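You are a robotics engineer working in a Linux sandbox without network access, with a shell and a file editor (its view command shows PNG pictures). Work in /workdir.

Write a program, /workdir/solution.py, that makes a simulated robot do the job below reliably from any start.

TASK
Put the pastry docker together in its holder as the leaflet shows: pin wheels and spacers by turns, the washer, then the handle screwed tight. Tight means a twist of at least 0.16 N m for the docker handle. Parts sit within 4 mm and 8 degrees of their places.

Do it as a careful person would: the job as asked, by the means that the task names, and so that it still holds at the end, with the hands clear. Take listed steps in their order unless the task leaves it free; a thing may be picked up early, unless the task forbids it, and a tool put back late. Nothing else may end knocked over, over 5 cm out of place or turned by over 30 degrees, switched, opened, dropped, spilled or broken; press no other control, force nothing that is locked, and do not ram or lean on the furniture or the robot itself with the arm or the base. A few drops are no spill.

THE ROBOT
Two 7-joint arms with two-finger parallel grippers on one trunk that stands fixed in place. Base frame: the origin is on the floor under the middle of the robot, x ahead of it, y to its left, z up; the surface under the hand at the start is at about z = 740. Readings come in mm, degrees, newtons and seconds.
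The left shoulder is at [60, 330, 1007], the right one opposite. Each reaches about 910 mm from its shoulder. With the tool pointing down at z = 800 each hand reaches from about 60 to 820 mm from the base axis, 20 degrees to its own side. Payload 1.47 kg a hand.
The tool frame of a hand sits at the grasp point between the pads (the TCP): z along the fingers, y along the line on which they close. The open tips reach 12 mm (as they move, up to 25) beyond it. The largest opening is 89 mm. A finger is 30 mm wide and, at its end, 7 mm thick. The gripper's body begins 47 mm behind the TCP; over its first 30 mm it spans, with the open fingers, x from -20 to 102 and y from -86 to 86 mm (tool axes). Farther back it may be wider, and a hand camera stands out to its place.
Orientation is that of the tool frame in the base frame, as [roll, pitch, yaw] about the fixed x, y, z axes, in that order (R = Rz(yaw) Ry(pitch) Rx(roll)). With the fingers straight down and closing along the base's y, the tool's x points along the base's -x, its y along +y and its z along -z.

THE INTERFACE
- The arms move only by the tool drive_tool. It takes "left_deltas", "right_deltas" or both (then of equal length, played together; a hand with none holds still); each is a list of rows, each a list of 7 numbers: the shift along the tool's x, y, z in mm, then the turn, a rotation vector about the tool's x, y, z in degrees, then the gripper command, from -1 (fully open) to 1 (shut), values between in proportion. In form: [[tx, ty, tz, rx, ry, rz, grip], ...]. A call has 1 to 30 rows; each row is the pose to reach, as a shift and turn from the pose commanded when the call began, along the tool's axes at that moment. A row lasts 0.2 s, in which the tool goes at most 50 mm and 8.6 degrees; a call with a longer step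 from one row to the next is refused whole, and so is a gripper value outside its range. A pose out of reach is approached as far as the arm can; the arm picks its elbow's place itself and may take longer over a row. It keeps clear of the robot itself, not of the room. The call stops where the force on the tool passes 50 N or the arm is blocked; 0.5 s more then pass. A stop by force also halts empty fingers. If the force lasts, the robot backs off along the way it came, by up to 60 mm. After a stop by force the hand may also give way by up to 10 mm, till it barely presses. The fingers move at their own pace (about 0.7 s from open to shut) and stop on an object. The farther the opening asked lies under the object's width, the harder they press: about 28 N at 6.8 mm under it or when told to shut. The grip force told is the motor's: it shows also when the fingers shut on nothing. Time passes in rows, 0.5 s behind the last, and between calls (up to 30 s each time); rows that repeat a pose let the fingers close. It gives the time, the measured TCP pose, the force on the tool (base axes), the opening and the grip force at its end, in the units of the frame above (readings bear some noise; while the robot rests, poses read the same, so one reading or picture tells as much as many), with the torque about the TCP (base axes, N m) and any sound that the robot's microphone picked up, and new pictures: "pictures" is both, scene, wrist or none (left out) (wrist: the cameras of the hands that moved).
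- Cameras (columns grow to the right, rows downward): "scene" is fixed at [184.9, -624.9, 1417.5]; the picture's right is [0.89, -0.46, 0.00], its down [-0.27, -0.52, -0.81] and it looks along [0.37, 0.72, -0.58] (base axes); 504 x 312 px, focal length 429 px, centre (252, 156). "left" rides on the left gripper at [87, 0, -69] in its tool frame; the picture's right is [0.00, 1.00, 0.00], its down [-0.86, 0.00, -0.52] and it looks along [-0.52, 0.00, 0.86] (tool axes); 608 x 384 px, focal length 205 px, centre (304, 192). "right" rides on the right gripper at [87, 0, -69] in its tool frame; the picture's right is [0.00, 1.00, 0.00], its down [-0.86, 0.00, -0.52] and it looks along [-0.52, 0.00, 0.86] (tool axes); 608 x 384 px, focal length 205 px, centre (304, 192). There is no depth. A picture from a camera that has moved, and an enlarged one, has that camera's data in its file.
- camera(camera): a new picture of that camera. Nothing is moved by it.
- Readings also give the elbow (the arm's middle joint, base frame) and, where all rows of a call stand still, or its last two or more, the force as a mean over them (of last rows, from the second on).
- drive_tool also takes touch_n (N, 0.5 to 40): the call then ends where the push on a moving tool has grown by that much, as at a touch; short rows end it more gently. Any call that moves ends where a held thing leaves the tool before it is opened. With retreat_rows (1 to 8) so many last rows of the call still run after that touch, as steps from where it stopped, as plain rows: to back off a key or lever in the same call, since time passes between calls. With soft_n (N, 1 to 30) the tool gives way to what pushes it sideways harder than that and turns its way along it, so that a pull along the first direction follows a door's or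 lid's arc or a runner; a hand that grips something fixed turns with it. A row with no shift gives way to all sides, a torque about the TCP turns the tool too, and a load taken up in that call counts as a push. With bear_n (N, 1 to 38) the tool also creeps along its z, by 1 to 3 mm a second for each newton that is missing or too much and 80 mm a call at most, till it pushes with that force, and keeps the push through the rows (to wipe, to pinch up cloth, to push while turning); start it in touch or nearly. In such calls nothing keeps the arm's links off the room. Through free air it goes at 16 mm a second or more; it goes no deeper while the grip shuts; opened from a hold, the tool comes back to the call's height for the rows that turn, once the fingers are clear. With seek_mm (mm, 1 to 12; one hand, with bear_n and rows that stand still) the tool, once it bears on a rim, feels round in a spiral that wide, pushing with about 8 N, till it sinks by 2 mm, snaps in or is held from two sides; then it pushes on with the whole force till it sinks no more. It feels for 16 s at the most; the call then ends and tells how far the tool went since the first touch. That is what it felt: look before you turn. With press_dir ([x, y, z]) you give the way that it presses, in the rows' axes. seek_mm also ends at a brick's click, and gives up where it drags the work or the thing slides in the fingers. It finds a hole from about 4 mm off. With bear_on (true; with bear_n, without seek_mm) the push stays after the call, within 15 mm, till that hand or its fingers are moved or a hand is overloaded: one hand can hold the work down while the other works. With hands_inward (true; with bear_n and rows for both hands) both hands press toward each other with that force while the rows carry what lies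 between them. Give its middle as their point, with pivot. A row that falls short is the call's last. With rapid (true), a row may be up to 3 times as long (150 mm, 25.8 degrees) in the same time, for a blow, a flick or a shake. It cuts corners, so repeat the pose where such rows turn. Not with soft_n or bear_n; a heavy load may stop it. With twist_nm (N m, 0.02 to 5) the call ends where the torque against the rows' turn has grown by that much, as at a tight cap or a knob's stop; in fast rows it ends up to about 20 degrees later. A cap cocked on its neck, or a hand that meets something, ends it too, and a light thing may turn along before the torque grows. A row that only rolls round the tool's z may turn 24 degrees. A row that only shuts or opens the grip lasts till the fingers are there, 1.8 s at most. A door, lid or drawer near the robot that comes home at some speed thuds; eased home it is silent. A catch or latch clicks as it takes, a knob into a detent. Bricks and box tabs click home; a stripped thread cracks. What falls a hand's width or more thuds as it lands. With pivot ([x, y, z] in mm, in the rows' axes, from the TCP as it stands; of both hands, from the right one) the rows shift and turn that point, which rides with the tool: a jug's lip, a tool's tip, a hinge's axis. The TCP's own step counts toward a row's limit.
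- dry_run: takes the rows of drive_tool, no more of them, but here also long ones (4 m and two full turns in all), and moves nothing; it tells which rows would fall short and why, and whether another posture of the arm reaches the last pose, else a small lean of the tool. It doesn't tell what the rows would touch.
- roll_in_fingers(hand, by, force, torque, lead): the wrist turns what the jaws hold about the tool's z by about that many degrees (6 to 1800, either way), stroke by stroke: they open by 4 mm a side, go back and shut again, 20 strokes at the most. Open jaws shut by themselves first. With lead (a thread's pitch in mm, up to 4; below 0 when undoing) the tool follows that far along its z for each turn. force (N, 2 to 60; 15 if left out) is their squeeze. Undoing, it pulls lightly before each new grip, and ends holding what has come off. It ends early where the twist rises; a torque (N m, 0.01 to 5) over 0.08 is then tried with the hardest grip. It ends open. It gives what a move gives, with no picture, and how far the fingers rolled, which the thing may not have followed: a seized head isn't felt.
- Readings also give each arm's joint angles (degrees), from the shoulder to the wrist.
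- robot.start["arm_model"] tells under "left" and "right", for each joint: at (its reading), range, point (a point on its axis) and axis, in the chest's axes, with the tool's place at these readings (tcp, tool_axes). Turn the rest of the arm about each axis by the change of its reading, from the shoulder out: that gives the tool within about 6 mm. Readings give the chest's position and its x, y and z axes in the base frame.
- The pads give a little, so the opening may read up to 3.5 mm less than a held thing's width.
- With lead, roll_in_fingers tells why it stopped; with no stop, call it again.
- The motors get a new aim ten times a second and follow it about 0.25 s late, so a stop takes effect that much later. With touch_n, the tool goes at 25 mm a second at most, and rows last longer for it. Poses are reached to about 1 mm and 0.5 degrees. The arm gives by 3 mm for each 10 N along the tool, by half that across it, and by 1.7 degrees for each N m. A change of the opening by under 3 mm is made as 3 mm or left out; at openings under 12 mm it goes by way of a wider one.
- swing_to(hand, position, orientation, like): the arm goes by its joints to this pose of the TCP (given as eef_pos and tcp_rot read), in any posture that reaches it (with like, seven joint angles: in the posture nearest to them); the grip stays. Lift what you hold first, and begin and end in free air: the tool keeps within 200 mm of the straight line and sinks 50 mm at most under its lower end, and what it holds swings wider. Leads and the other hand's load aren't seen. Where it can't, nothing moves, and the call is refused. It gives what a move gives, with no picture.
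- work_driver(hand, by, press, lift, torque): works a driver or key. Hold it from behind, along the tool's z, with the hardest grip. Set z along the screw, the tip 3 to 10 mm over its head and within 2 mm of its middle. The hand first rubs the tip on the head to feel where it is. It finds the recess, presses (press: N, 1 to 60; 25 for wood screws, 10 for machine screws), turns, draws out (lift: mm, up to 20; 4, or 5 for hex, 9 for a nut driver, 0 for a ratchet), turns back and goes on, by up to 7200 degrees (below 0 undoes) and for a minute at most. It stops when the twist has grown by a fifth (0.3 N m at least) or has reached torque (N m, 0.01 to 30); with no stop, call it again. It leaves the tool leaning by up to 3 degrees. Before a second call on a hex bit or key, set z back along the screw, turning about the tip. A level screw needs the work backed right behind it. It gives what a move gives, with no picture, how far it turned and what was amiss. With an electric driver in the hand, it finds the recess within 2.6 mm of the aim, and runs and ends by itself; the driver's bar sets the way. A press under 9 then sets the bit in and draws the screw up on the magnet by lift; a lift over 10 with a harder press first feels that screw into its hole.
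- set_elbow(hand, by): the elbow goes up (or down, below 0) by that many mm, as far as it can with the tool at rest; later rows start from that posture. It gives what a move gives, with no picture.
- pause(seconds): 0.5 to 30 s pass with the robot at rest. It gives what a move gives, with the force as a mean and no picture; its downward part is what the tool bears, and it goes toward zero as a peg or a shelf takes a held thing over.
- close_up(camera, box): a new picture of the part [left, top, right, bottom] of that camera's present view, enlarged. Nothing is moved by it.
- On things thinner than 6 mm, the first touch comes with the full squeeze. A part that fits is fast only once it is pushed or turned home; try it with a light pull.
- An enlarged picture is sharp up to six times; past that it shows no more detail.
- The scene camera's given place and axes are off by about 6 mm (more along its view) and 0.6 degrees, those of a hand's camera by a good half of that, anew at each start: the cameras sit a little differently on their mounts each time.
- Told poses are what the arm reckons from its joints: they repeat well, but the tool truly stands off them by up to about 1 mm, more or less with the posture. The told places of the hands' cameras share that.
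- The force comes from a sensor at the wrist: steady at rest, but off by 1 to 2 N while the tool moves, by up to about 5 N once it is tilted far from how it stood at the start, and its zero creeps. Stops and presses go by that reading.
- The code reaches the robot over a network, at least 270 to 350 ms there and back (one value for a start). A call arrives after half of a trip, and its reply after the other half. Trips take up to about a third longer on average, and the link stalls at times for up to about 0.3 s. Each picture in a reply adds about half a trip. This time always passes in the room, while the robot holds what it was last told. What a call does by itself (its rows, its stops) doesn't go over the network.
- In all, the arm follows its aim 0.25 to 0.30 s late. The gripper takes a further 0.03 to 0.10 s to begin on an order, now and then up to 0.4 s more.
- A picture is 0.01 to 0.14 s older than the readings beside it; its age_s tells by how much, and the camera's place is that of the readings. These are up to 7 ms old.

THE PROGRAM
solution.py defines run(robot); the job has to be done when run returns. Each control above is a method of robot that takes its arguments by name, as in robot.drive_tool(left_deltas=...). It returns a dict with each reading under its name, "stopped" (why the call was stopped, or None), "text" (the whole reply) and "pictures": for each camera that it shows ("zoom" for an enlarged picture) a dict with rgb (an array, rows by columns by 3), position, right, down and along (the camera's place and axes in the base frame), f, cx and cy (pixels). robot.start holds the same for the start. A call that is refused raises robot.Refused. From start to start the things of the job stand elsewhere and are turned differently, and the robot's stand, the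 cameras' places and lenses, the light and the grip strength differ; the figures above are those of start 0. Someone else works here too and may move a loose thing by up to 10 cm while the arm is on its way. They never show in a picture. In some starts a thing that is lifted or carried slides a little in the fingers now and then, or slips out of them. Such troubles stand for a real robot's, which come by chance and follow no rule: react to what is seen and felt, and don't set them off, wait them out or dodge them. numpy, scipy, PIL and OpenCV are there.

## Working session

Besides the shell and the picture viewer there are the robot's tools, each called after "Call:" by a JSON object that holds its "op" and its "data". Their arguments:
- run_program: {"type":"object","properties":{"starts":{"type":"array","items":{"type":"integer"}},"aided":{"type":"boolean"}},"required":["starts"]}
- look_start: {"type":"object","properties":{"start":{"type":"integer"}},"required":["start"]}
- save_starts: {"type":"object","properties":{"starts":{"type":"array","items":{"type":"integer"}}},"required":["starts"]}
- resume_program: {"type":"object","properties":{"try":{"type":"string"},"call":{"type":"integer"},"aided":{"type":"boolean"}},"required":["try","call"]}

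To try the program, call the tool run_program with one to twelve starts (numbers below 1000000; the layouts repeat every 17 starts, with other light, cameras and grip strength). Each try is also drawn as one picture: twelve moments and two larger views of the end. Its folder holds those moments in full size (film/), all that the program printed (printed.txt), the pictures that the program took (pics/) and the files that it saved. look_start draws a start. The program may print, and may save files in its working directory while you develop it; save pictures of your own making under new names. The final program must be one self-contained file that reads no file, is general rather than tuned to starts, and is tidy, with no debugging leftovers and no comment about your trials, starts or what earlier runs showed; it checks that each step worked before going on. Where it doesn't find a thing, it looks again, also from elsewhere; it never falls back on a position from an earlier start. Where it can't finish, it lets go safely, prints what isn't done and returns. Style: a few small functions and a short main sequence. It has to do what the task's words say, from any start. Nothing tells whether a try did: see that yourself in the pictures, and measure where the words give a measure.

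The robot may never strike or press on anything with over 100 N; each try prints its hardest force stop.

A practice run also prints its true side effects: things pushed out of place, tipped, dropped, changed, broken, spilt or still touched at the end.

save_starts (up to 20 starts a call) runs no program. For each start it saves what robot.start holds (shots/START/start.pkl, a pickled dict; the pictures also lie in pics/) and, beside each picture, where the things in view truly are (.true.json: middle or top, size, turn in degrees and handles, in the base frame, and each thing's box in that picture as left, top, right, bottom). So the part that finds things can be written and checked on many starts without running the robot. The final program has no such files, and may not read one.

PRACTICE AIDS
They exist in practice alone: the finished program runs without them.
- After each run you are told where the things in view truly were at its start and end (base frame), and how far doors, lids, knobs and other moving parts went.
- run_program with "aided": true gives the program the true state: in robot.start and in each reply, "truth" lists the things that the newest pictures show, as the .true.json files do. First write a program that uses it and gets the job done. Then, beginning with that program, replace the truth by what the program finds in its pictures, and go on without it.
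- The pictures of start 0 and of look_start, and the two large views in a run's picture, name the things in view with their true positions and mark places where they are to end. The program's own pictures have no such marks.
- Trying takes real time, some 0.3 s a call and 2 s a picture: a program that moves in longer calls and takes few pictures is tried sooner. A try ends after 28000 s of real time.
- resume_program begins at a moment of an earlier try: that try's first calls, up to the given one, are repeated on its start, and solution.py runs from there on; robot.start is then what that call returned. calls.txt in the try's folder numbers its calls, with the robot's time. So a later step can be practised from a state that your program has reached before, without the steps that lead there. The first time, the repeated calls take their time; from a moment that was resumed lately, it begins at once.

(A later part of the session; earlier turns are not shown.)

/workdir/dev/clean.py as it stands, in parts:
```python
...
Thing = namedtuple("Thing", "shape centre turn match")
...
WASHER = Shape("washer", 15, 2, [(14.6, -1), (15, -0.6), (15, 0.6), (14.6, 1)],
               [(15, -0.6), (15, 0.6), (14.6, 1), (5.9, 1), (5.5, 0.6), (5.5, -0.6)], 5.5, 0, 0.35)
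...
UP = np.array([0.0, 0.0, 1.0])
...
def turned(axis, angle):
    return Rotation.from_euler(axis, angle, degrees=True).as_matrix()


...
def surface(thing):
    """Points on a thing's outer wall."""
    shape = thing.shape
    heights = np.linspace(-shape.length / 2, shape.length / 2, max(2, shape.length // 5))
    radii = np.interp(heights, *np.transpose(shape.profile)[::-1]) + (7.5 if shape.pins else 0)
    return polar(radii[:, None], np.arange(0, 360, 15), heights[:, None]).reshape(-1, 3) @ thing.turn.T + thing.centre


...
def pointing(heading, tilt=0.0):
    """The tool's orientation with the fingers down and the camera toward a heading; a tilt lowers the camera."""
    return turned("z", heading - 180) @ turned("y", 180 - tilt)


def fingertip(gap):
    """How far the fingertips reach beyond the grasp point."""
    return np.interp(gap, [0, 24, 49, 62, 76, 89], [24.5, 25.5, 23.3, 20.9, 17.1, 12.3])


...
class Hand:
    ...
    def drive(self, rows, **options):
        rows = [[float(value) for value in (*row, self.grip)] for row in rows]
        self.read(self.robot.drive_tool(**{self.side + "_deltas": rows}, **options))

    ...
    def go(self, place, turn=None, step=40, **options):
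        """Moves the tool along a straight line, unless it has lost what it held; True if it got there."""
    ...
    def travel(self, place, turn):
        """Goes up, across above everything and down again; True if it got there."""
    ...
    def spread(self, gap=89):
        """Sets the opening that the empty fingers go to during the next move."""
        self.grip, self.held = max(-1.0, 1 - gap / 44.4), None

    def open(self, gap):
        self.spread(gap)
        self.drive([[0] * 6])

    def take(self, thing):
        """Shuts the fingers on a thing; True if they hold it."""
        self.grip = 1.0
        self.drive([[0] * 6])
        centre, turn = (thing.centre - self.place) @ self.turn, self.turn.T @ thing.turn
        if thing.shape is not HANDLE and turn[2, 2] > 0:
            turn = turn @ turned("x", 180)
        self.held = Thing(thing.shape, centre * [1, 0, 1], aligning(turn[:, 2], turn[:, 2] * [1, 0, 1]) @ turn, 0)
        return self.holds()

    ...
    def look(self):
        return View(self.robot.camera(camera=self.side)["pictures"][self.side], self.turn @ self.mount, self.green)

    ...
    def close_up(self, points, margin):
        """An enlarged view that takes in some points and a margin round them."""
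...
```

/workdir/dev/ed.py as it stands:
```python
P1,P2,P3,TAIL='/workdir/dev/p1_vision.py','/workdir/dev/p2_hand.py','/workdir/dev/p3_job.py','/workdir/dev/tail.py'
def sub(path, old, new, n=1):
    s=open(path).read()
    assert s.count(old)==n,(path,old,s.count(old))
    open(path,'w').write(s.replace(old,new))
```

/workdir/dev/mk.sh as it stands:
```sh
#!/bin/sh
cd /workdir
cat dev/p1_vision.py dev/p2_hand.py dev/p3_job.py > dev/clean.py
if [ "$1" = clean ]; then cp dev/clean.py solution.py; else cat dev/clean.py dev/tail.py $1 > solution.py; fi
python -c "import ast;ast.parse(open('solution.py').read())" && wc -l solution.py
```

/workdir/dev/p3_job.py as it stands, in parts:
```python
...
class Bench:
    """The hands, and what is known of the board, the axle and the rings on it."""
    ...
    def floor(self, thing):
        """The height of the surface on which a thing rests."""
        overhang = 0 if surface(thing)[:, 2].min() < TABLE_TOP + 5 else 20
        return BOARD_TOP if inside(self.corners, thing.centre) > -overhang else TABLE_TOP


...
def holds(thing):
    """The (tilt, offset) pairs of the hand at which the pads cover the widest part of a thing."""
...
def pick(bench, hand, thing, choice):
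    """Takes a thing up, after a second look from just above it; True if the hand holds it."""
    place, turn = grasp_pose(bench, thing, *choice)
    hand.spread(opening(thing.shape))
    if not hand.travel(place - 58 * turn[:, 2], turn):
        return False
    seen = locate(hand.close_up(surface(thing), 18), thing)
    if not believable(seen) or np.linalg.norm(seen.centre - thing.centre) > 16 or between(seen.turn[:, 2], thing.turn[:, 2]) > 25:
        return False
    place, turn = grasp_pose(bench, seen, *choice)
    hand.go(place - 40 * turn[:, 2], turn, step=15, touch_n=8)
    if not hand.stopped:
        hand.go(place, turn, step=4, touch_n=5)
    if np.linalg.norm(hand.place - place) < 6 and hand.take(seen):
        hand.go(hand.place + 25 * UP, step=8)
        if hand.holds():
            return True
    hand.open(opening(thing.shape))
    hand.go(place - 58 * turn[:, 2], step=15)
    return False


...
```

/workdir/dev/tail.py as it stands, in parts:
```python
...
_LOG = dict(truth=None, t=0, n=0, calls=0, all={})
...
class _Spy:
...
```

```bash
cd /workdir; cat > dev/x_wash.py <<'EOF'

def run(robot):
    try:
        spy = _Spy(robot)
        spy.start = dict(robot.pause(seconds=0.5), pictures={s: robot.camera(camera=s)["pictures"][s] for s in ("left", "right")})
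        bench = Bench(spy)
        hand = bench.hands[0]
        hand.spread(); hand.travel(np.r_[620, 60, 1000.], hand.square)
        def where():
            hand.look()
            return np.array([t for t in _LOG["truth"] if t["name"] == "brass washer"][0]["centre"], float)
        def wrench():
            r = robot.pause(seconds=0.5)
            return np.r_[np.array(r["left_force"]) @ hand.turn, np.array(r["left_ft_torque"]) @ hand.turn]
        home = None
        for trial in range(28):
            roll = [0, -1, 1, -0.5, 0.5, -1.6, 1.6][trial % 7]
            gap = 42
            c = where()
            home = c if home is None else home
            turn = pointing(90) @ turned("x", roll)
            hand.spread(gap)
            place = np.r_[c[:2], 752] - fingertip(gap) * turn[:, 2]
            if trial == 0:
                hand.travel(place + 58 * UP, turn)
            hand.go(place + 40 * UP, turn)
            hand.go(place + 9 * UP, turn, step=15)
            w0 = wrench()
            hand.go(place, turn, step=4, touch_n=5)
            w = wrench() - w0
            z0 = hand.place[2]
            told = Rotation.from_matrix(pointing(90).T @ hand.turn).as_rotvec(degrees=True)
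            ok = hand.take(Thing(WASHER, c, np.eye(3), 1)) if "view" in _LOG or hand.close_up(c, 30) else 0
            z2, g2 = hand.place[2], hand.gap
            lifted = shaken = False
            deep = None
            if ok:
                hand.go(hand.place + 25 * UP, step=8)
                lifted = hand.holds()
            if lifted:
                p = hand.place.copy()
                for d in ([0, 0, 40], [0, 0, 0], [-40, 0, 0], [0, 0, 0]):
                    hand.go(p + d)
                shaken = hand.holds()
            if shaken:
                hand.go(np.r_[home[:2], hand.place[2]])
                hand.go(np.r_[home[:2], 782])
            hand.open(gap)
            hand.go(np.r_[hand.place[:2], 830])
            print(trial, roll, told[:2], c[:2], "z %.1f F %.1f y %.0f x %.0f" % (z0, w[2], 1000 * w[3] / w[2], -1000 * w[4] / w[2]), int(ok) + lifted + shaken)
    except Exception:
        print(_tb.format_exc()[-300:])
EOF
dev/mk.sh dev/x_wash.py; sed -n 188,200p runs/021_start67/log.txt | cut -c1-150;  sed -n 202,208p runs/021_start67/log.txt | cut -c1-150
```

```text
1174 solution.py
[404 731s]   axle True axle [591.8 -18.1 932. ] tilt 1.2 az -92 match 0.38 err [ 1.8  1.9 88. ] truetilt 0
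[409 737s]   recognise washer [674.8  51.9 766. ] -> washer [677.6  46.4 757.8] tilt 0.0 az 0 match 0.74 err [0.6 0.4 1.8] truetilt 0
[409 737s]   pegs 281 [718.3  59.  766. ]
[409 737s]   plan left (90, 0, 0)
[416 754s]   take True [678.2  46.  780.3] gap 29.7 washer [677.4  46.  756.2] tilt 0.0 az 0 match 0.80 err [ 0.4 -0.   0.2] truetilt 0
[417 755s]     drive_tool left [677.7, 46.8, 796.9] gap 0.0 ['stopped in row 4 (left hand): the held thing left the tool; the commanded pose is now th
[419 758s]   pick False gap 42.3
[424 768s]   axle True axle [591.6 -18.4 932. ] tilt 1.3 az -82 match 0.37 err [ 1.6  1.6 88. ] truetilt 0
[429 774s]   recognise washer [686.6  51.6 766. ] -> washer [688.5  45.6 757.6] tilt 0.0 az 0 match 0.73 err [0.5 0.6 1.6] truetilt 0
[429 774s]   pegs 225 [715.4  60.9 766. ]
[429 774s]   plan_drag left (90, 25, -1, 0)
[434 791s]     drive_tool left [689.4, 49.8, 781.4] gap 0.0 ['stopped in row 9 (left hand): the force on the tool changed by as much as was asked; the
[436 795s]     SHORT left [688.3  87.2 790.1] [688.5  95.2 787.4] turn off None
[442 807s]   axle True axle [591.3 -16.3 932. ] tilt 1.3 az -92 match 0.37 err [ 1.3  1.7 88. ] truetilt 0
[447 813s]   recognise washer [686.3  79.7 766. ] -> washer [688.7  75.9 758.1] tilt 0.0 az 0 match 0.67 err [0.7 0.9 2.1] truetilt 0
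[447 813s]   pegs 318 [717.9  85.3 766. ]
[447 813s]   plan left (105, 0, 0)
[452 827s]     drive_tool left [687.9, 75.0, 778.9] gap 41.6 ['stopped in row 10 (left hand): the force on the tool changed by as much as was asked; t
[453 828s]   take False [687.8  74.  781.8] gap 0.0 washer [688.2  75.5 756. ] tilt 0.0 az 0 match 0.79 err [ 0.2  0.5 -0. ] truetilt 0
[455 832s]   pick False gap 42.1
```

Call:
{"op": "resume_program", "data": {"try": "021_start67", "call": 404, "aided": true}}

```text
start 67: the program ran to its end; ended at 1080 s after 267 calls; force stops 6, the hardest at 60 N; side effects: none; picture: runs/025_start67/film.png
truly, at the start (base frame, mm): pin wheel middle [675.0, 195.0, 767.0], turned -90.0 degrees; spacer middle [505.0, -130.0, 764.0], turned -90.0 degrees; pin wheel middle [675.0, 95.0, 767.0], turned -83.0 degrees; spacer middle [505.0, -195.0, 764.0], turned -90.0 degrees; pin wheel middle [585.0, 195.0, 767.0], turned -76.0 degrees; spacer middle [575.0, -130.0, 764.0], turned -90.0 degrees; pin wheel middle [585.0, 95.0, 767.0], turned -69.0 degrees; spacer middle [575.0, -195.0, 764.0], turned -90.0 degrees; pin wheel middle [502.0, 145.0, 767.0], turned -62.0 degrees; brass washer middle [655.0, -130.0, 764.0], turned -90.0 degrees; docker handle middle [659.0, -211.0, 768.0], turned -37.0 degrees; docker axle middle [590.0, -20.0, 844.0], turned -90.0 degrees; green prep board middle [590.0, -20.0, 770.0], turned -90.0 degrees
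truly, at the end (base frame, mm): pin wheel middle [590.0, -21.0, 871.0], turned -102.0 degrees; pin wheel middle [590.0, -21.0, 832.0], turned -85.0 degrees; pin wheel middle [590.0, -21.0, 891.0], turned -120.0 degrees; spacer middle [590.0, -21.0, 842.0], turned -85.0 degrees; pin wheel middle [590.0, -21.0, 852.0], turned -67.0 degrees; spacer middle [589.0, -21.0, 901.0], turned -45.0 degrees; pin wheel middle [589.0, -21.0, 911.0], turned 89.0 degrees; brass washer middle [611.0, 46.0, 756.0], turned 69.0 degrees; docker handle middle [658.0, -212.0, 768.0], turned -37.0 degrees; docker axle middle [589.0, -21.0, 844.0], turned -90.0 degrees; green prep board middle [589.0, -21.0, 770.0], turned -90.0 degrees; docker leaflet middle [876.0, 76.0, 873.0], turned -98.0 degrees
0 0 [-0.  0.] [677.  46.] z 778.8 F -0.1 y 198 x 199 0
1 -1 [-1.   0.1] [700.  46.] z 779.4 F 0.1 y 210 x 606 0
2 1 [0.9 0.1] [700.  44.] z 779.0 F -4.1 y 10 x -2 0
3 -0.5 [-0.4  0.1] [696.  44.] z 779.4 F -0.5 y -60 x -60 0
4 0.5 [0.5 0.3] [682.  44.] z 779.2 F -0.8 y -25 x -12 0
5 -1.6 [-1.6  0.1] [681.  43.] z 779.7 F -0.2 y -49 x 50 0
6 1.6 [1.3 0. ] [668.  44.] z 779.0 F -4.2 y 19 x 19 0
7 0 [-0.  -0.1] [662.  43.] z 779.1 F -4.6 y -22 x 13 3
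8 -1 [-0.9  0. ] [678.  47.] z 779.1 F -0.2 y -6 x 93 0
9 1 [0.6 0. ] [658.  47.] z 778.8 F -3.9 y 15 x 26 0
10 -0.5 [-0.3 -0. ] [648.  47.] z 778.9 F -3.6 y -27 x -8 1
11 0.5 [ 0.3 -0. ] [639.  47.] z 778.9 F -3.7 y 3 x -8 0
12 -1.6 [-1.5  0.1] [634.  47.] z 779.7 F -0.1 y -683 x -337 0
13 1.6 [ 0.8 -4.4] [612.  47.] z 806.2 F 23.5 y -28 x -69 0
14 0 [-1.2 -4.5] [612.  47.] z 826.3 F 0.1 y 646 x 901 0
15 -1 [-1.8 -3.8] [612.  47.] z 815.4 F 0.6 y 1 x 147 0
16 1 [ 0.1 -4.3] [611.  47.] z 805.7 F 29.1 y -30 x -82 0
17 -0.5 [-1.3 -4.7] [611.  47.] z 806.2 F 27.7 y -29 x -86 0
18 0.5 [-0.2 -4.5] [611.  47.] z 805.9 F 26.5 y -28 x -84 0
19 -1.6 [-2.3 -4.6] [611.  47.] z 806.2 F 29.0 y -33 x -86 0
20 1.6 [ 0.9 -4.3] [611.  47.] z 806.3 F 28.3 y -25 x -82 0
21 0 [-0.9 -3.3] [611.  47.] z 814.3 F -0.6 y -243 x -349 0
22 -1 [-1.8 -4.9] [611.  47.] z 805.6 F 28.5 y -31 x -88 0
23 1 [ 0.  -4.4] [611.  47.] z 805.9 F 26.9 y -27 x -89 0
24 -0.5 [-1.3 -3.2] [611.  47.] z 809.1 F -0.6 y -295 x -329 0
25 0.5 [ 0.  -4.8] [611.  46.] z 805.5 F 28.3 y -27 x -87 0
26 -1.6 [-2.2 -4.8] [611.  46.] z 805.9 F 28.2 y -38 x -90 0
27 1.6 [ 1.2 -4.2] [611.  46.] z 805.6 F 26.6 y -27 x -87 0
```

```bash
cd /workdir; cat > dev/x_wash.py <<'EOF'

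def run(robot):
    try:
        spy = _Spy(robot)
        spy.start = dict(robot.pause(seconds=0.5), pictures={s: robot.camera(camera=s)["pictures"][s] for s in ("left", "right")})
        bench = Bench(spy)
        hand = bench.hands[0]
        hand.spread(); hand.travel(np.r_[620, 60, 1000.], hand.square)
        def where():
            hand.look()
            return np.array([t for t in _LOG["truth"] if t["name"] == "brass washer"][0]["centre"], float)
        def wrench():
            r = robot.pause(seconds=0.5)
            return np.r_[np.array(r["left_force"]) @ hand.turn, np.array(r["left_ft_torque"]) @ hand.turn]
        home = np.array([677., 48, 756])
        hand.close_up(home, 30)
        turn = pointing(90)
        hand.travel(home + 80 * UP, turn)
        for trial in range(32):
            depth = [0, 3, 6, 9][trial % 4]
            gap = 42
            c = where()
            if np.linalg.norm((c - home)[:2]) > 14:
                hand.spread(0)
                hand.go(np.r_[c[:2], 800], turn); hand.go(np.r_[c[:2], 790], turn)
                hand.go(np.r_[c[:2], 776], turn, step=2, touch_n=2)
                hand.drive([[*(s * (home - c) * [1, 1, 0]) @ hand.turn, 0, 0, 0] for s in [0, 0, *np.linspace(0, 1, 6)]], bear_n=4)
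                hand.go(np.r_[hand.place[:2], 830])
                hand.open(gap)
                c = where()
            hand.spread(gap)
            place = np.r_[c[:2], 753] - fingertip(gap) * turn[:, 2]
            hand.go(place + 40 * UP, turn)
            hand.go(place + 9 * UP, turn, step=15)
            w0 = wrench()
            hand.go(place, turn, step=4, touch_n=5)
            if depth:
                hand.drive([[0, 0, depth, 0, 0, 0]])
            w = wrench() - w0
            z0 = hand.place[2]
            ok = hand.take(Thing(WASHER, c, np.eye(3), 1))
            z2, g2 = hand.place[2], hand.gap
            lifted = shaken = False
            if ok:
                hand.go(hand.place + 30 * UP, step=8)
                lifted = hand.holds()
            if lifted:
                p = hand.place.copy()
                for d in ([0, 0, 40], [0, 0, 0], [0, 40, 0], [0, 0, 0]):
                    hand.go(p + d)
                shaken = hand.holds()
            if shaken:
                hand.go(np.r_[home[:2], hand.place[2]])
                hand.go(np.r_[home[:2], 782])
            hand.open(gap)
            hand.go(np.r_[hand.place[:2], 830])
            print(depth, c[:2], "z %.1f %.1f F %.0f y %.0f g %.1f" % (z0, z2, w[2], 1000 * w[3] / w[2], g2), int(ok) + lifted + shaken)
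    except Exception:
        print(_tb.format_exc()[-300:])
EOF
dev/mk.sh dev/x_wash.py
```

```text
1181 solution.py
```

Call:
{"op": "resume_program", "data": {"try": "021_start67", "call": 404, "aided": true}}

```text
start 67: the program ran to its end; ended at 1414 s after 516 calls; force stops 0; side effects: none; picture: runs/026_start67/film.png
truly, at the start (base frame, mm): pin wheel middle [675.0, 195.0, 767.0], turned -90.0 degrees; spacer middle [505.0, -130.0, 764.0], turned -90.0 degrees; pin wheel middle [675.0, 95.0, 767.0], turned -83.0 degrees; spacer middle [505.0, -195.0, 764.0], turned -90.0 degrees; pin wheel middle [585.0, 195.0, 767.0], turned -76.0 degrees; spacer middle [575.0, -130.0, 764.0], turned -90.0 degrees; pin wheel middle [585.0, 95.0, 767.0], turned -69.0 degrees; spacer middle [575.0, -195.0, 764.0], turned -90.0 degrees; pin wheel middle [502.0, 145.0, 767.0], turned -62.0 degrees; brass washer middle [655.0, -130.0, 764.0], turned -90.0 degrees; docker handle middle [659.0, -211.0, 768.0], turned -37.0 degrees; docker axle middle [590.0, -20.0, 844.0], turned -90.0 degrees; green prep board middle [590.0, -20.0, 770.0], turned -90.0 degrees
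truly, at the end (base frame, mm): pin wheel middle [590.0, -20.0, 871.0], turned -90.0 degrees; pin wheel middle [590.0, -20.0, 832.0], turned -81.0 degrees; pin wheel middle [590.0, -20.0, 891.0], turned -75.0 degrees; pin wheel middle [590.0, -20.0, 852.0], turned -61.0 degrees; spacer middle [590.0, -20.0, 901.0], turned -92.0 degrees; pin wheel middle [590.0, -20.0, 911.0], turned 42.0 degrees; brass washer middle [677.0, 48.0, 756.0], turned 113.0 degrees; docker handle middle [659.0, -211.0, 768.0], turned -37.0 degrees; docker axle middle [590.0, -20.0, 844.0], turned -90.0 degrees; green prep board middle [590.0, -20.0, 770.0], turned -90.0 degrees; docker leaflet middle [876.0, 76.0, 873.0], turned -98.0 degrees
0 [677.  46.] z 778.8 780.2 F -3 y 34 g 29.7 1
3 [686.  46.] z 778.9 780.3 F -6 y -17 g 28.1 1
6 [679.  45.] z 778.7 780.1 F -8 y -23 g 27.6 3
9 [676.  48.] z 778.7 780.2 F -15 y -20 g 27.6 3
0 [676.  49.] z 779.1 779.9 F -3 y 0 g 27.6 3
3 [677.  49.] z 778.8 780.1 F -7 y -24 g 27.6 3
6 [677.  49.] z 778.9 780.3 F -11 y -30 g 27.6 3
9 [678.  48.] z 778.7 780.1 F -11 y -20 g 27.6 3
0 [677.  49.] z 779.0 780.3 F -3 y -26 g 27.6 3
3 [677.  49.] z 778.9 780.1 F -8 y -18 g 27.6 2
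6 [688.  49.] z 778.7 780.0 F -10 y -11 g 27.6 3
9 [677.  50.] z 779.0 780.1 F -14 y -21 g 27.6 3
0 [677.  49.] z 779.0 780.0 F -3 y -28 g 27.6 3
3 [677.  50.] z 778.8 780.1 F -8 y -12 g 27.6 3
6 [677.  49.] z 778.9 780.2 F -10 y -19 g 27.6 3
9 [676.  48.] z 778.8 780.1 F -17 y -19 g 27.6 3
0 [678.  48.] z 779.1 780.6 F -0 y 202 g 27.6 2
3 [677.  51.] z 779.2 781.7 F -7 y -15 g 0.0 0
6 [688.  50.] z 778.8 780.3 F -11 y -25 g 28.1 3
9 [678.  48.] z 778.5 780.3 F -11 y -19 g 27.6 3
0 [676.  49.] z 779.0 780.2 F -3 y 3 g 27.6 3
3 [677.  49.] z 778.7 780.1 F -8 y -18 g 27.6 3
6 [676.  49.] z 778.5 780.1 F -10 y -5 g 27.6 3
9 [676.  49.] z 778.6 779.9 F -12 y -9 g 27.6 3
0 [677.  48.] z 779.2 780.2 F -3 y 33 g 27.6 3
3 [677.  48.] z 778.9 780.3 F -8 y -25 g 27.6 3
6 [676.  48.] z 779.2 779.9 F -9 y -10 g 27.6 3
9 [678.  49.] z 778.9 780.0 F -12 y -18 g 27.6 3
0 [677.  48.] z 779.1 779.9 F -3 y 28 g 27.6 3
3 [676.  49.] z 779.0 780.0 F -5 y -2 g 27.6 3
6 [678.  49.] z 778.8 780.0 F -8 y -14 g 27.6 3
9 [676.  49.] z 779.4 780.0 F -14 y -15 g 27.6 3
```

```bash
cd /workdir/dev; python - <<'EOF'
from ed import *
sub(P2, '''    def take(self, thing):
        """Shuts the fingers on a thing; True if they hold it."""
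        self.grip = 1.0
''', '''    def take(self, thing, thin):
        """Shuts the fingers on a thing, for a thin one with their tips pressed down; True if they hold it."""
        if thin:
            self.drive([[0, 0, 8, 0, 0, 0]])
        self.grip = 1.0
''')
sub(P3, '''    if np.linalg.norm(hand.place - place) < 6 and hand.take(seen):
        hand.go(hand.place + 25 * UP, step=8)
''', '''    if np.linalg.norm(hand.place - place) < 6 and hand.take(seen, thin=surface(seen)[:, 2].max() < bench.floor(seen) + 5):
        hand.go(hand.place + 25 * UP, step=8)
''')
EOF
cd ..; dev/mk.sh dev/x_drop.py
```

```text
1161 solution.py
```

Call:
{"op": "run_program", "data": {"starts": [43,67,44,4,7,8,10,13], "aided": true}}

```text
start 43: the program ran to its end; ended at 728 s after 362 calls; force stops 0; side effects: none; picture: runs/027_start43/film.png
truly, at the start (base frame, mm): pin wheel middle [675.0, 95.0, 767.0], turned -90.0 degrees; spacer middle [505.0, -230.0, 764.0], turned -90.0 degrees; pin wheel middle [675.0, -5.0, 767.0], turned -83.0 degrees; spacer middle [505.0, -295.0, 764.0], turned -90.0 degrees; pin wheel middle [585.0, 95.0, 767.0], turned -76.0 degrees; spacer middle [575.0, -230.0, 764.0], turned -90.0 degrees; pin wheel middle [585.0, -5.0, 767.0], turned -69.0 degrees; spacer middle [575.0, -295.0, 764.0], turned -90.0 degrees; pin wheel middle [502.0, 45.0, 767.0], turned -62.0 degrees; brass washer middle [655.0, -230.0, 764.0], turned -90.0 degrees; docker handle middle [700.0, -351.0, 768.0], turned -173.0 degrees; docker axle middle [590.0, -120.0, 844.0], turned -90.0 degrees; green prep board middle [590.0, -120.0, 770.0], turned -90.0 degrees
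truly, at the end (base frame, mm): pin wheel middle [590.0, -120.0, 891.0], turned -169.0 degrees; pin wheel middle [590.0, -120.0, 832.0], turned -81.0 degrees; pin wheel middle [590.0, -120.0, 911.0], turned -75.0 degrees; pin wheel middle [590.0, -121.0, 852.0], turned -75.0 degrees; spacer middle [590.0, -120.0, 901.0], turned -90.0 degrees; pin wheel middle [590.0, -120.0, 871.0], turned -60.0 degrees; brass washer middle [590.0, -120.0, 917.0], turned -111.0 degrees; docker handle middle [590.0, -120.0, 957.0], turned -114.0 degrees; docker axle middle [590.0, -120.0, 844.0], turned -91.0 degrees; green prep board middle [590.0, -120.0, 770.0], turned -90.0 degrees
The pastry docker is put together and its handle is tight.

start 67: the program ran to its end; ended at 1094 s after 559 calls; force stops 0; side effects: none; picture: runs/027_start67/film.png
truly, at the start (base frame, mm): pin wheel middle [675.0, 195.0, 767.0], turned -90.0 degrees; spacer middle [505.0, -130.0, 764.0], turned -90.0 degrees; pin wheel middle [675.0, 95.0, 767.0], turned -83.0 degrees; spacer middle [505.0, -195.0, 764.0], turned -90.0 degrees; pin wheel middle [585.0, 195.0, 767.0], turned -76.0 degrees; spacer middle [575.0, -130.0, 764.0], turned -90.0 degrees; pin wheel middle [585.0, 95.0, 767.0], turned -69.0 degrees; spacer middle [575.0, -195.0, 764.0], turned -90.0 degrees; pin wheel middle [502.0, 145.0, 767.0], turned -62.0 degrees; brass washer middle [655.0, -130.0, 764.0], turned -90.0 degrees; docker handle middle [659.0, -211.0, 768.0], turned -37.0 degrees; docker axle middle [590.0, -20.0, 844.0], turned -90.0 degrees; green prep board middle [590.0, -20.0, 770.0], turned -90.0 degrees
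truly, at the end (base frame, mm): pin wheel middle [590.0, -20.0, 891.0], turned -91.0 degrees; pin wheel middle [590.0, -20.0, 832.0], turned -74.0 degrees; pin wheel middle [590.0, -20.0, 911.0], turned 39.0 degrees; pin wheel middle [590.0, -20.0, 852.0], turned -71.0 degrees; spacer middle [590.0, -20.0, 901.0], turned 69.0 degrees; pin wheel middle [590.0, -20.0, 871.0], turned -62.0 degrees; brass washer middle [590.0, -20.0, 917.0], turned -92.0 degrees; docker handle middle [590.0, -20.0, 957.0], turned 114.0 degrees; docker axle middle [590.0, -20.0, 844.0], turned -91.0 degrees
The pastry docker is put together and its handle is tight.

start 44: the program ran to its end; ended at 1031 s after 526 calls; force stops 0; side effects: none; picture: runs/027_start44/film.png
truly, at the start (base frame, mm): pin wheel middle [675.0, 145.0, 767.0], turned -90.0 degrees; spacer middle [505.0, -180.0, 764.0], turned -90.0 degrees; pin wheel middle [675.0, 45.0, 767.0], turned -83.0 degrees; spacer middle [505.0, -245.0, 764.0], turned -90.0 degrees; pin wheel middle [585.0, 145.0, 767.0], turned -76.0 degrees; spacer middle [575.0, -180.0, 764.0], turned -90.0 degrees; pin wheel middle [585.0, 45.0, 767.0], turned -69.0 degrees; spacer middle [574.0, -246.0, 764.0], turned -91.0 degrees; pin wheel middle [502.0, 95.0, 767.0], turned -62.0 degrees; brass washer middle [655.0, -180.0, 764.0], turned -90.0 degrees; docker handle middle [620.0, -243.0, 769.0], turned -111.0 degrees; docker axle middle [590.0, -70.0, 844.0], turned -90.0 degrees; green prep board middle [590.0, -70.0, 770.0], turned -90.0 degrees
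truly, at the end (base frame, mm): pin wheel middle [590.0, -70.0, 852.0], turned -93.0 degrees; pin wheel middle [590.0, -70.0, 891.0], turned -84.0 degrees; pin wheel middle [590.0, -70.0, 871.0], turned -76.0 degrees; pin wheel middle [590.0, -70.0, 911.0], turned -41.0 degrees; spacer middle [590.0, -70.0, 901.0], turned -114.0 degrees; pin wheel middle [590.0, -70.0, 832.0], turned -70.0 degrees; brass washer middle [590.0, -70.0, 917.0], turned 157.0 degrees; docker handle middle [590.0, -70.0, 957.0], turned -26.0 degrees; docker axle middle [590.0, -70.0, 844.0], turned -92.0 degrees; green prep board middle [590.0, -70.0, 770.0], turned -90.0 degrees
The pastry docker is put together and its handle is tight.

start 4: the program ran to its end; ended at 1201 s after 634 calls; force stops 0; side effects: none; picture: runs/027_start4/film.png
truly, at the start (base frame, mm): pin wheel middle [675.0, 195.0, 767.0], turned -90.0 degrees; spacer middle [505.0, -130.0, 764.0], turned -90.0 degrees; pin wheel middle [675.0, 95.0, 767.0], turned -83.0 degrees; spacer middle [505.0, -195.0, 764.0], turned -90.0 degrees; pin wheel middle [585.0, 195.0, 767.0], turned -76.0 degrees; spacer middle [575.0, -130.0, 764.0], turned -90.0 degrees; pin wheel middle [585.0, 95.0, 767.0], turned -69.0 degrees; spacer middle [575.0, -195.0, 764.0], turned -90.0 degrees; pin wheel middle [502.0, 145.0, 767.0], turned -62.0 degrees; brass washer middle [655.0, -130.0, 764.0], turned -90.0 degrees; docker handle middle [722.0, -220.0, 768.0], turned 70.0 degrees; docker axle middle [590.0, -20.0, 844.0], turned -90.0 degrees; green prep board middle [590.0, -20.0, 770.0], turned -90.0 degrees
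truly, at the end (base frame, mm): pin wheel middle [590.0, -21.0, 891.0], turned -94.0 degrees; pin wheel middle [590.0, -20.0, 852.0], turned -83.0 degrees; pin wheel middle [590.0, -21.0, 911.0], turned -56.0 degrees; pin wheel middle [590.0, -20.0, 832.0], turned -90.0 degrees; spacer middle [590.0, -21.0, 901.0], turned 167.0 degrees; pin wheel middle [590.0, -20.0, 871.0], turned -59.0 degrees; brass washer middle [590.0, -21.0, 917.0], turned 114.0 degrees; docker handle middle [590.0, -20.0, 957.0], turned 115.0 degrees; docker axle middle [590.0, -20.0, 844.0], turned -90.0 degrees
The pastry docker is put together and its handle is tight.

start 7: the program ran to its end; ended at 969 s after 581 calls; force stops 0; side effects: none; picture: runs/027_start7/film.png
truly, at the start (base frame, mm): pin wheel middle [725.0, 145.0, 767.0], turned -90.0 degrees; spacer middle [555.0, -180.0, 764.0], turned -90.0 degrees; pin wheel middle [725.0, 45.0, 767.0], turned -83.0 degrees; spacer middle [555.0, -245.0, 764.0], turned -90.0 degrees; pin wheel middle [635.0, 145.0, 767.0], turned -76.0 degrees; spacer middle [625.0, -180.0, 764.0], turned -90.0 degrees; pin wheel middle [635.0, 45.0, 767.0], turned -69.0 degrees; spacer middle [625.0, -245.0, 764.0], turned -90.0 degrees; pin wheel middle [552.0, 95.0, 767.0], turned -62.0 degrees; brass washer middle [705.0, -180.0, 764.0], turned -90.0 degrees; docker handle middle [658.0, -304.0, 768.0], turned -146.0 degrees; docker axle middle [640.0, -70.0, 844.0], turned -90.0 degrees; green prep board middle [640.0, -70.0, 770.0], turned -90.0 degrees
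truly, at the end (base frame, mm): pin wheel middle [640.0, -70.0, 832.0], turned -91.0 degrees; pin wheel middle [641.0, -70.0, 911.0], turned -83.0 degrees; pin wheel middle [640.0, -70.0, 852.0], turned -74.0 degrees; pin wheel middle [641.0, -70.0, 891.0], turned -69.0 degrees; spacer middle [640.0, -70.0, 901.0], turned -88.0 degrees; pin wheel middle [641.0, -70.0, 871.0], turned -60.0 degrees; brass washer middle [573.0, 150.0, 756.0], turned -67.0 degrees; docker handle middle [658.0, -304.0, 768.0], turned -146.0 degrees; docker axle middle [640.0, -70.0, 844.0], turned -90.0 degrees
Not finished: the washer could not be seated on the axle. Still to be fitted: washer, handle.

start 8: the program ran to its end; ended at 794 s after 389 calls; force stops 0; side effects: none; picture: runs/027_start8/film.png
truly, at the start (base frame, mm): pin wheel middle [675.0, 195.0, 767.0], turned -90.0 degrees; spacer middle [505.0, -130.0, 764.0], turned -90.0 degrees; pin wheel middle [675.0, 95.0, 767.0], turned -83.0 degrees; spacer middle [505.0, -195.0, 764.0], turned -90.0 degrees; pin wheel middle [585.0, 195.0, 767.0], turned -76.0 degrees; spacer middle [575.0, -130.0, 764.0], turned -90.0 degrees; pin wheel middle [585.0, 95.0, 767.0], turned -69.0 degrees; spacer middle [575.0, -195.0, 764.0], turned -90.0 degrees; pin wheel middle [502.0, 145.0, 767.0], turned -62.0 degrees; brass washer middle [655.0, -130.0, 764.0], turned -90.0 degrees; docker handle middle [718.0, -177.0, 768.0], turned 106.0 degrees; docker axle middle [590.0, -20.0, 844.0], turned -90.0 degrees; green prep board middle [590.0, -20.0, 770.0], turned -90.0 degrees
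truly, at the end (base frame, mm): pin wheel middle [591.0, -20.0, 891.0], turned -92.0 degrees; pin wheel middle [590.0, -20.0, 852.0], turned -32.0 degrees; pin wheel middle [590.0, -20.0, 911.0], turned -77.0 degrees; pin wheel middle [590.0, -21.0, 832.0], turned -62.0 degrees; spacer middle [590.0, -20.0, 901.0], turned -113.0 degrees; pin wheel middle [590.0, -20.0, 871.0], turned -60.0 degrees; brass washer middle [590.0, -21.0, 917.0], turned 21.0 degrees; docker handle middle [590.0, -20.0, 957.0], turned -27.0 degrees; docker axle middle [590.0, -20.0, 844.0], turned -92.0 degrees
The pastry docker is put together and its handle is tight.

start 10: the program ran to its end; ended at 1106 s after 565 calls; force stops 0; side effects: none; picture: runs/027_start10/film.png
truly, at the start (base frame, mm): pin wheel middle [675.0, 145.0, 767.0], turned -90.0 degrees; spacer middle [505.0, -180.0, 764.0], turned -90.0 degrees; pin wheel middle [675.0, 45.0, 767.0], turned -83.0 degrees; spacer middle [505.0, -245.0, 764.0], turned -90.0 degrees; pin wheel middle [585.0, 145.0, 767.0], turned -76.0 degrees; spacer middle [575.0, -180.0, 764.0], turned -90.0 degrees; pin wheel middle [585.0, 45.0, 767.0], turned -69.0 degrees; spacer middle [574.0, -246.0, 764.0], turned -91.0 degrees; pin wheel middle [502.0, 95.0, 767.0], turned -62.0 degrees; brass washer middle [655.0, -180.0, 764.0], turned -90.0 degrees; docker handle middle [620.0, -243.0, 769.0], turned -111.0 degrees; docker axle middle [590.0, -70.0, 844.0], turned -90.0 degrees; green prep board middle [590.0, -70.0, 770.0], turned -90.0 degrees
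truly, at the end (base frame, mm): pin wheel middle [590.0, -70.0, 891.0], turned -90.0 degrees; pin wheel middle [590.0, -70.0, 852.0], turned -90.0 degrees; spacer middle [590.0, -70.0, 881.0], turned -90.0 degrees; pin wheel middle [590.0, -70.0, 911.0], turned -75.0 degrees; pin wheel middle [590.0, -70.0, 832.0], turned -76.0 degrees; spacer middle [590.0, -70.0, 901.0], turned 135.0 degrees; pin wheel middle [589.0, -70.0, 871.0], turned 151.0 degrees; brass washer middle [590.0, -70.0, 917.0], turned -93.0 degrees; docker handle middle [585.0, -136.0, 768.0], turned -16.0 degrees; docker axle middle [590.0, -70.0, 844.0], turned -90.0 degrees; green prep board middle [590.0, -70.0, 770.0], turned -90.0 degrees
Not finished: the handle could not be picked up. Still to be fitted: handle.

start 13: the program ran to its end; ended at 783 s after 376 calls; force stops 0; side effects: none; picture: runs/027_start13/film.png
truly, at the start (base frame, mm): pin wheel middle [675.0, 195.0, 767.0], turned -90.0 degrees; spacer middle [505.0, -130.0, 764.0], turned -90.0 degrees; pin wheel middle [675.0, 95.0, 767.0], turned -83.0 degrees; spacer middle [505.0, -195.0, 764.0], turned -90.0 degrees; pin wheel middle [585.0, 195.0, 767.0], turned -76.0 degrees; spacer middle [575.0, -130.0, 764.0], turned -90.0 degrees; pin wheel middle [585.0, 95.0, 767.0], turned -69.0 degrees; spacer middle [575.0, -195.0, 764.0], turned -90.0 degrees; pin wheel middle [502.0, 145.0, 767.0], turned -62.0 degrees; brass washer middle [655.0, -130.0, 764.0], turned -90.0 degrees; docker handle middle [626.0, -229.0, 768.0], turned -81.0 degrees; docker axle middle [590.0, -20.0, 844.0], turned -90.0 degrees; green prep board middle [590.0, -20.0, 770.0], turned -90.0 degrees
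truly, at the end (base frame, mm): pin wheel middle [590.0, -20.0, 891.0], turned -60.0 degrees; pin wheel middle [590.0, -20.0, 852.0], turned -86.0 degrees; pin wheel middle [590.0, -20.0, 911.0], turned -76.0 degrees; pin wheel middle [590.0, -20.0, 832.0], turned -73.0 degrees; spacer middle [590.0, -21.0, 901.0], turned -90.0 degrees; pin wheel middle [590.0, -21.0, 871.0], turned -63.0 degrees; brass washer middle [590.0, -20.0, 917.0], turned -89.0 degrees; docker handle middle [590.0, -20.0, 957.0], turned -115.0 degrees; docker axle middle [590.0, -20.0, 844.0], turned -91.0 degrees
The pastry docker is put together and its handle is tight.
```

```bash
cd /workdir; awk '/RING 9/{f=1} f' runs/027_start7/log.txt | grep -v "axle True\|recognise handle\|pegs\|on_axle\|as much as was asked" | cut -c1-175 | head -80
```

```text
[235 387s] RING 9 pin wheel cpu 57
[238 388s]   recognise washer [ 704.5 -181.7  766. ] -> washer [ 706.4 -177.2  761.5] tilt 0.0 az 0 match 0.71 err [ 1.4  2.8 -2.5] truetilt 0
[239 388s]   plan right (270, 0, 0)
[245 404s]   take True [ 706.1 -178.9  782.2] gap 29.5 washer [ 705.7 -178.8  763.6] tilt 0.0 az 0 match 0.77 err [ 0.7  1.2 -0.4] truetilt 0
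[246 406s]   pick True gap 29.5
[248 412s]     drive_tool right [640.1, -61.7, 970.1] gap 0.0 ['heard: thud']
[248 412s]   DROPPED washer at [-0.4  9.  38.1] gap 0.0
[248 412s]   put_on False [640.1 -61.7 970.1]
[253 420s]   TAMP [641.  -69.2 941.9]
[262 429s]   recognise washer [ 591.5 -254.7  766. ] -> washer [ 588.7 -250.7  754.7] tilt 0.0 az 0 match 0.73 err [ 0.7  2.3 -1.3] truetilt 0
[263 429s]   plan right (330, 0, 0)
[270 447s]   take True [ 590.9 -252.7  780.6] gap 29.3 washer [ 588.4 -251.6  756.4] tilt 0.0 az 0 match 0.87 err [0.4 1.4 0.4] truetilt 0
[271 448s]     drive_tool right [588.7, -251.9, 788.8] gap 0.0 ['stopped in row 3 (right hand): the held thing left the tool; the commanded pose is now the measured one']
[273 451s]   pick False gap 41.5
[283 463s]   recognise washer [ 595.1 -250.4  766. ] -> washer [ 591.8 -246.4  753.9] tilt 0.0 az 0 match 0.76 err [-0.2  2.6 -2.1] truetilt 0
[284 463s]   plan right (30, 0, 0)
[291 483s]     drive_tool right [593.6, -245.5, 779.8] gap 0.0 ['stopped in row 1 (right hand): the held thing left the tool; the commanded pose is now the measured one']
[291 483s]   take False [ 593.6 -245.5  779.8] gap 0.0 washer [ 592.1 -248.   757.6] tilt 0.0 az 0 match 0.79 err [0.1 1.  1.6] truetilt 0
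[293 486s]   pick False gap 42.5
[303 501s]   recognise washer [ 564.  -314.9  766. ] -> washer [ 560.2 -313.   754.7] tilt 0.0 az 0 match 0.82 err [ 0.2  2.  -1.3] truetilt 0
[304 501s]   plan_drag right (90, 25, -1, 0)
[311 524s]   DRAG [ 559.7 -242.1  834. ]
[321 536s]   recognise washer [ 563.1 -278.   766. ] -> washer [ 560.4 -274.9  755.8] tilt 0.0 az 0 match 0.83 err [ 0.4  2.1 -0.2] truetilt 0
[322 536s]   plan right (270, 0, 0)
[329 552s]   take True [ 563.4 -275.3  780.5] gap 30.0 washer [ 560.4 -275.7  755.9] tilt 0.0 az 0 match 0.89 err [ 0.4  1.3 -0.1] truetilt 0
[330 554s]     SHORT right [ 563.4 -275.3  805.5] [ 560.6 -275.9  796.2] turn off None
[330 554s]   pick True gap 30.0
[333 558s]   inspect True gap 30.0 washer [642.3 -63.7 952.3] tilt 0.1 az -180 match 0.85 err [0.3 0.3 0.3] truetilt 0 [ 0.  -0.5 24. ]
[335 561s]     drive_tool right [641.6, -64.9, 973.0] gap 0.0 ['heard: thud', 'stopped in row 1 (right hand): the held thing left the tool; the commanded pose is now the measu
[335 561s]   put_on False [641.6 -64.9 973. ]
[340 570s]   TAMP [641.3 -69.1 941.9]
[347 576s]   recognise washer [684.9 -46.1 766. ] -> washer [686.8 -55.7 756.2] tilt 0.0 az 0 match 0.73 err [ 0.8 -1.7  0.2] truetilt 180
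[348 576s]   plan left None
[348 576s]   plan right None
[348 576s]   plan_drag left (75, 45, -1, 0)
[356 600s]   DRAG [711.7  34.6 819.1]
[366 617s]   recognise washer [695.1  -7.  766. ] -> washer [697.9 -14.7 756.7] tilt 0.0 az 0 match 0.73 
[367 617s]   plan left None
[367 617s]   plan right None
[367 617s]   plan_drag left (75, 25, -1, 0)
[375 640s]   DRAG [716.   54.5 831.9]
[385 658s]   recognise washer [705.8  31.8 766. ] -> washer [709.   23.7 752.8] tilt 1.5 az 94 match 0.65 err [ 2.  -3.3 -3.2] truetilt 180
[386 658s]   plan_drag left (120, 25, -1, 0)
[393 677s]   DRAG [672.3  84.9 831.7]
[403 690s]   recognise washer [686.9  64.5 766. ] -> washer [687.4  60.8 754.4] tilt 0.0 az 0 match 0.67 
[404 690s]   plan left (90, 0, 0)
[411 706s]   pick False gap 42.0
[421 719s]   recognise washer [686.9  65.4 766. ] -> washer [687.4  60.9 754.6] tilt 0.0 az 0 match 0.69 err [ 1.4 -2.1 -1.4] truetilt 180
[422 719s]   plan left (30, 0, 0)
[429 738s]   take True [688.7  60.5 780.1] gap 27.6 washer [686.9  62.  756.8] tilt 0.0 az 0 match 0.78 err [ 0.9 -1.   0.8] truetilt 180
[430 740s]     SHORT left [688.7  60.5 805.1] [687.1  62.2 794.8] turn off None
[430 740s]   pick True gap 27.6
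[432 745s]     drive_tool left [657.0, -13.3, 975.0] gap 27.6 ['left hand out of reach, approached as far as the arm can: row 6 (row 6: the arm is stretched; short by 14.0 mm'
[432 745s]     SHORT left [640.9 -74.1 975.3] [657.  -13.3 975. ] turn off 25.9
[433 745s]   inspect True gap 27.6 washer [656.7 -14.6 951.2] tilt 0.3 az 83 match 0.79 err [-0.3 -0.6  0.2] truetilt 180 [-1.3  0.3 23.8]
[434 745s]   axle False axle [640.6 -71.3 932. ] tilt 0.5 az 87 match 0.18 err [ 0.6 -1.3 88. ] truetilt 0
[435 745s]   axle False axle [638.3 -44.  932. ] tilt 0.8 az 160 match 0.18 err [-1.7 26.  88. ] truetilt 0
[438 752s]     drive_tool left [650.3, -26.7, 975.2] gap 27.6 ['left hand out of reach, approached as far as the arm can: row 2 (row 2: the arm is stretched; short by 16.0 mm'
[438 752s]     SHORT left [640.9 -73.5 975.8] [650.3 -26.7 975.2] turn off 19.3
[439 752s]   inspect True gap 27.6 washer [650.6 -28.3 951. ] tilt 0.6 az 102 match 0.78 err [ 0.6 -0.3  0. ] truetilt 180 [-1.3  0.7 24.2]
[440 752s]   axle False axle [641.3 -61.7 932. ] tilt 2.8 az 66 match 0.21 err [ 1.3  8.3 88. ] truetilt 0
[441 752s]   axle False axle [640.5 -61.7 932. ] tilt 3.8 az 25 match 0.20 err [ 0.5  8.3 88. ] truetilt 0
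[444 758s]     drive_tool left [648.7, -30.1, 974.9] gap 27.6 ['left hand out of reach, approached as far as the arm can: row 1 (row 1: the arm is stretched; short by 12.0 mm'
[444 758s]     SHORT left [640.5 -73.5 976.2] [648.7 -30.1 974.9] turn off 17.8
[445 758s]   inspect True gap 27.6 washer [649.1 -31.4 951.5] tilt 0.6 az 117 match 0.79 err [ 0.1 -0.4  0.5] truetilt 179 [-1.1  0.7 23.4]
[446 758s]   axle False axle [639.5 -65.3 932. ] tilt 4.3 az 13 match 0.21 err [-0.5  4.7 88. ] truetilt 0
[447 758s]   axle False axle [640.2 -65.7 932. ] tilt 2.0 az 101 match 0.17 err [ 0.2  4.3 88. ] truetilt 0
[450 764s]     drive_tool left [645.4, -36.8, 974.6] gap 27.6 ['left hand out of reach, approached as far as the arm can: row 1 (row 1: the arm is stretched; short by 8.0 mm '
[450 764s]     SHORT left [640.5 -74.2 975.4] [645.4 -36.8 974.6] turn off 14.8
[451 764s]   inspect True gap 27.6 washer [646.4 -37.7 950.8] tilt 0.7 az 120 match 0.78 err [ 0.4 -0.7 -0.2] truetilt 179 [-0.5  1.  23.8]
[452 764s]   axle False axle [633.6 -70.4 932. ] tilt 2.8 az 132 match 0.21 err [-6.4 -0.4 88. ] truetilt 0
[453 764s]   axle False axle [638.8 -71.8 932. ] tilt 3.7 az 2 match 0.18 err [-1.2 -1.8 88. ] truetilt 0
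[455 769s]   put_on False [645.4 -36.8 974.6]
[457 771s]   spot [ -70.  219. -177.]
[458 771s]   inspect True gap 27.6 washer [621.5  73.1 952. ] tilt 0.1 az 90 match 0.77 err [0.5 0.1 1. ] truetilt 180 [-0.8  0.6 22.7]
[462 782s]   inspect True gap 27.6 washer [573.3 152.  786.9] tilt 0.3 az -135 match 0.71 err [ 0.3 -1.  -0.1] truetilt 180 [-0.7 -0.6 24. ]
[466 791s]   set_down [572.4 152.  839.2]
[476 804s]   recognise washer [576.4 154.3 766. ] -> washer [572.7 151.9 752.9] tilt 0.0 az 0 match 0.65 err [-0.3 -2.1 -3.1] truetilt 180
[476 804s]   plan left (90, 0, 0)
[483 819s]   take True [576.2 152.1 780.1] gap 27.6 washer [573.5 152.7 756.1] tilt 0.0 az 0 match 0.73 err [ 0.5 -1.3  0.1] truetilt 180
```

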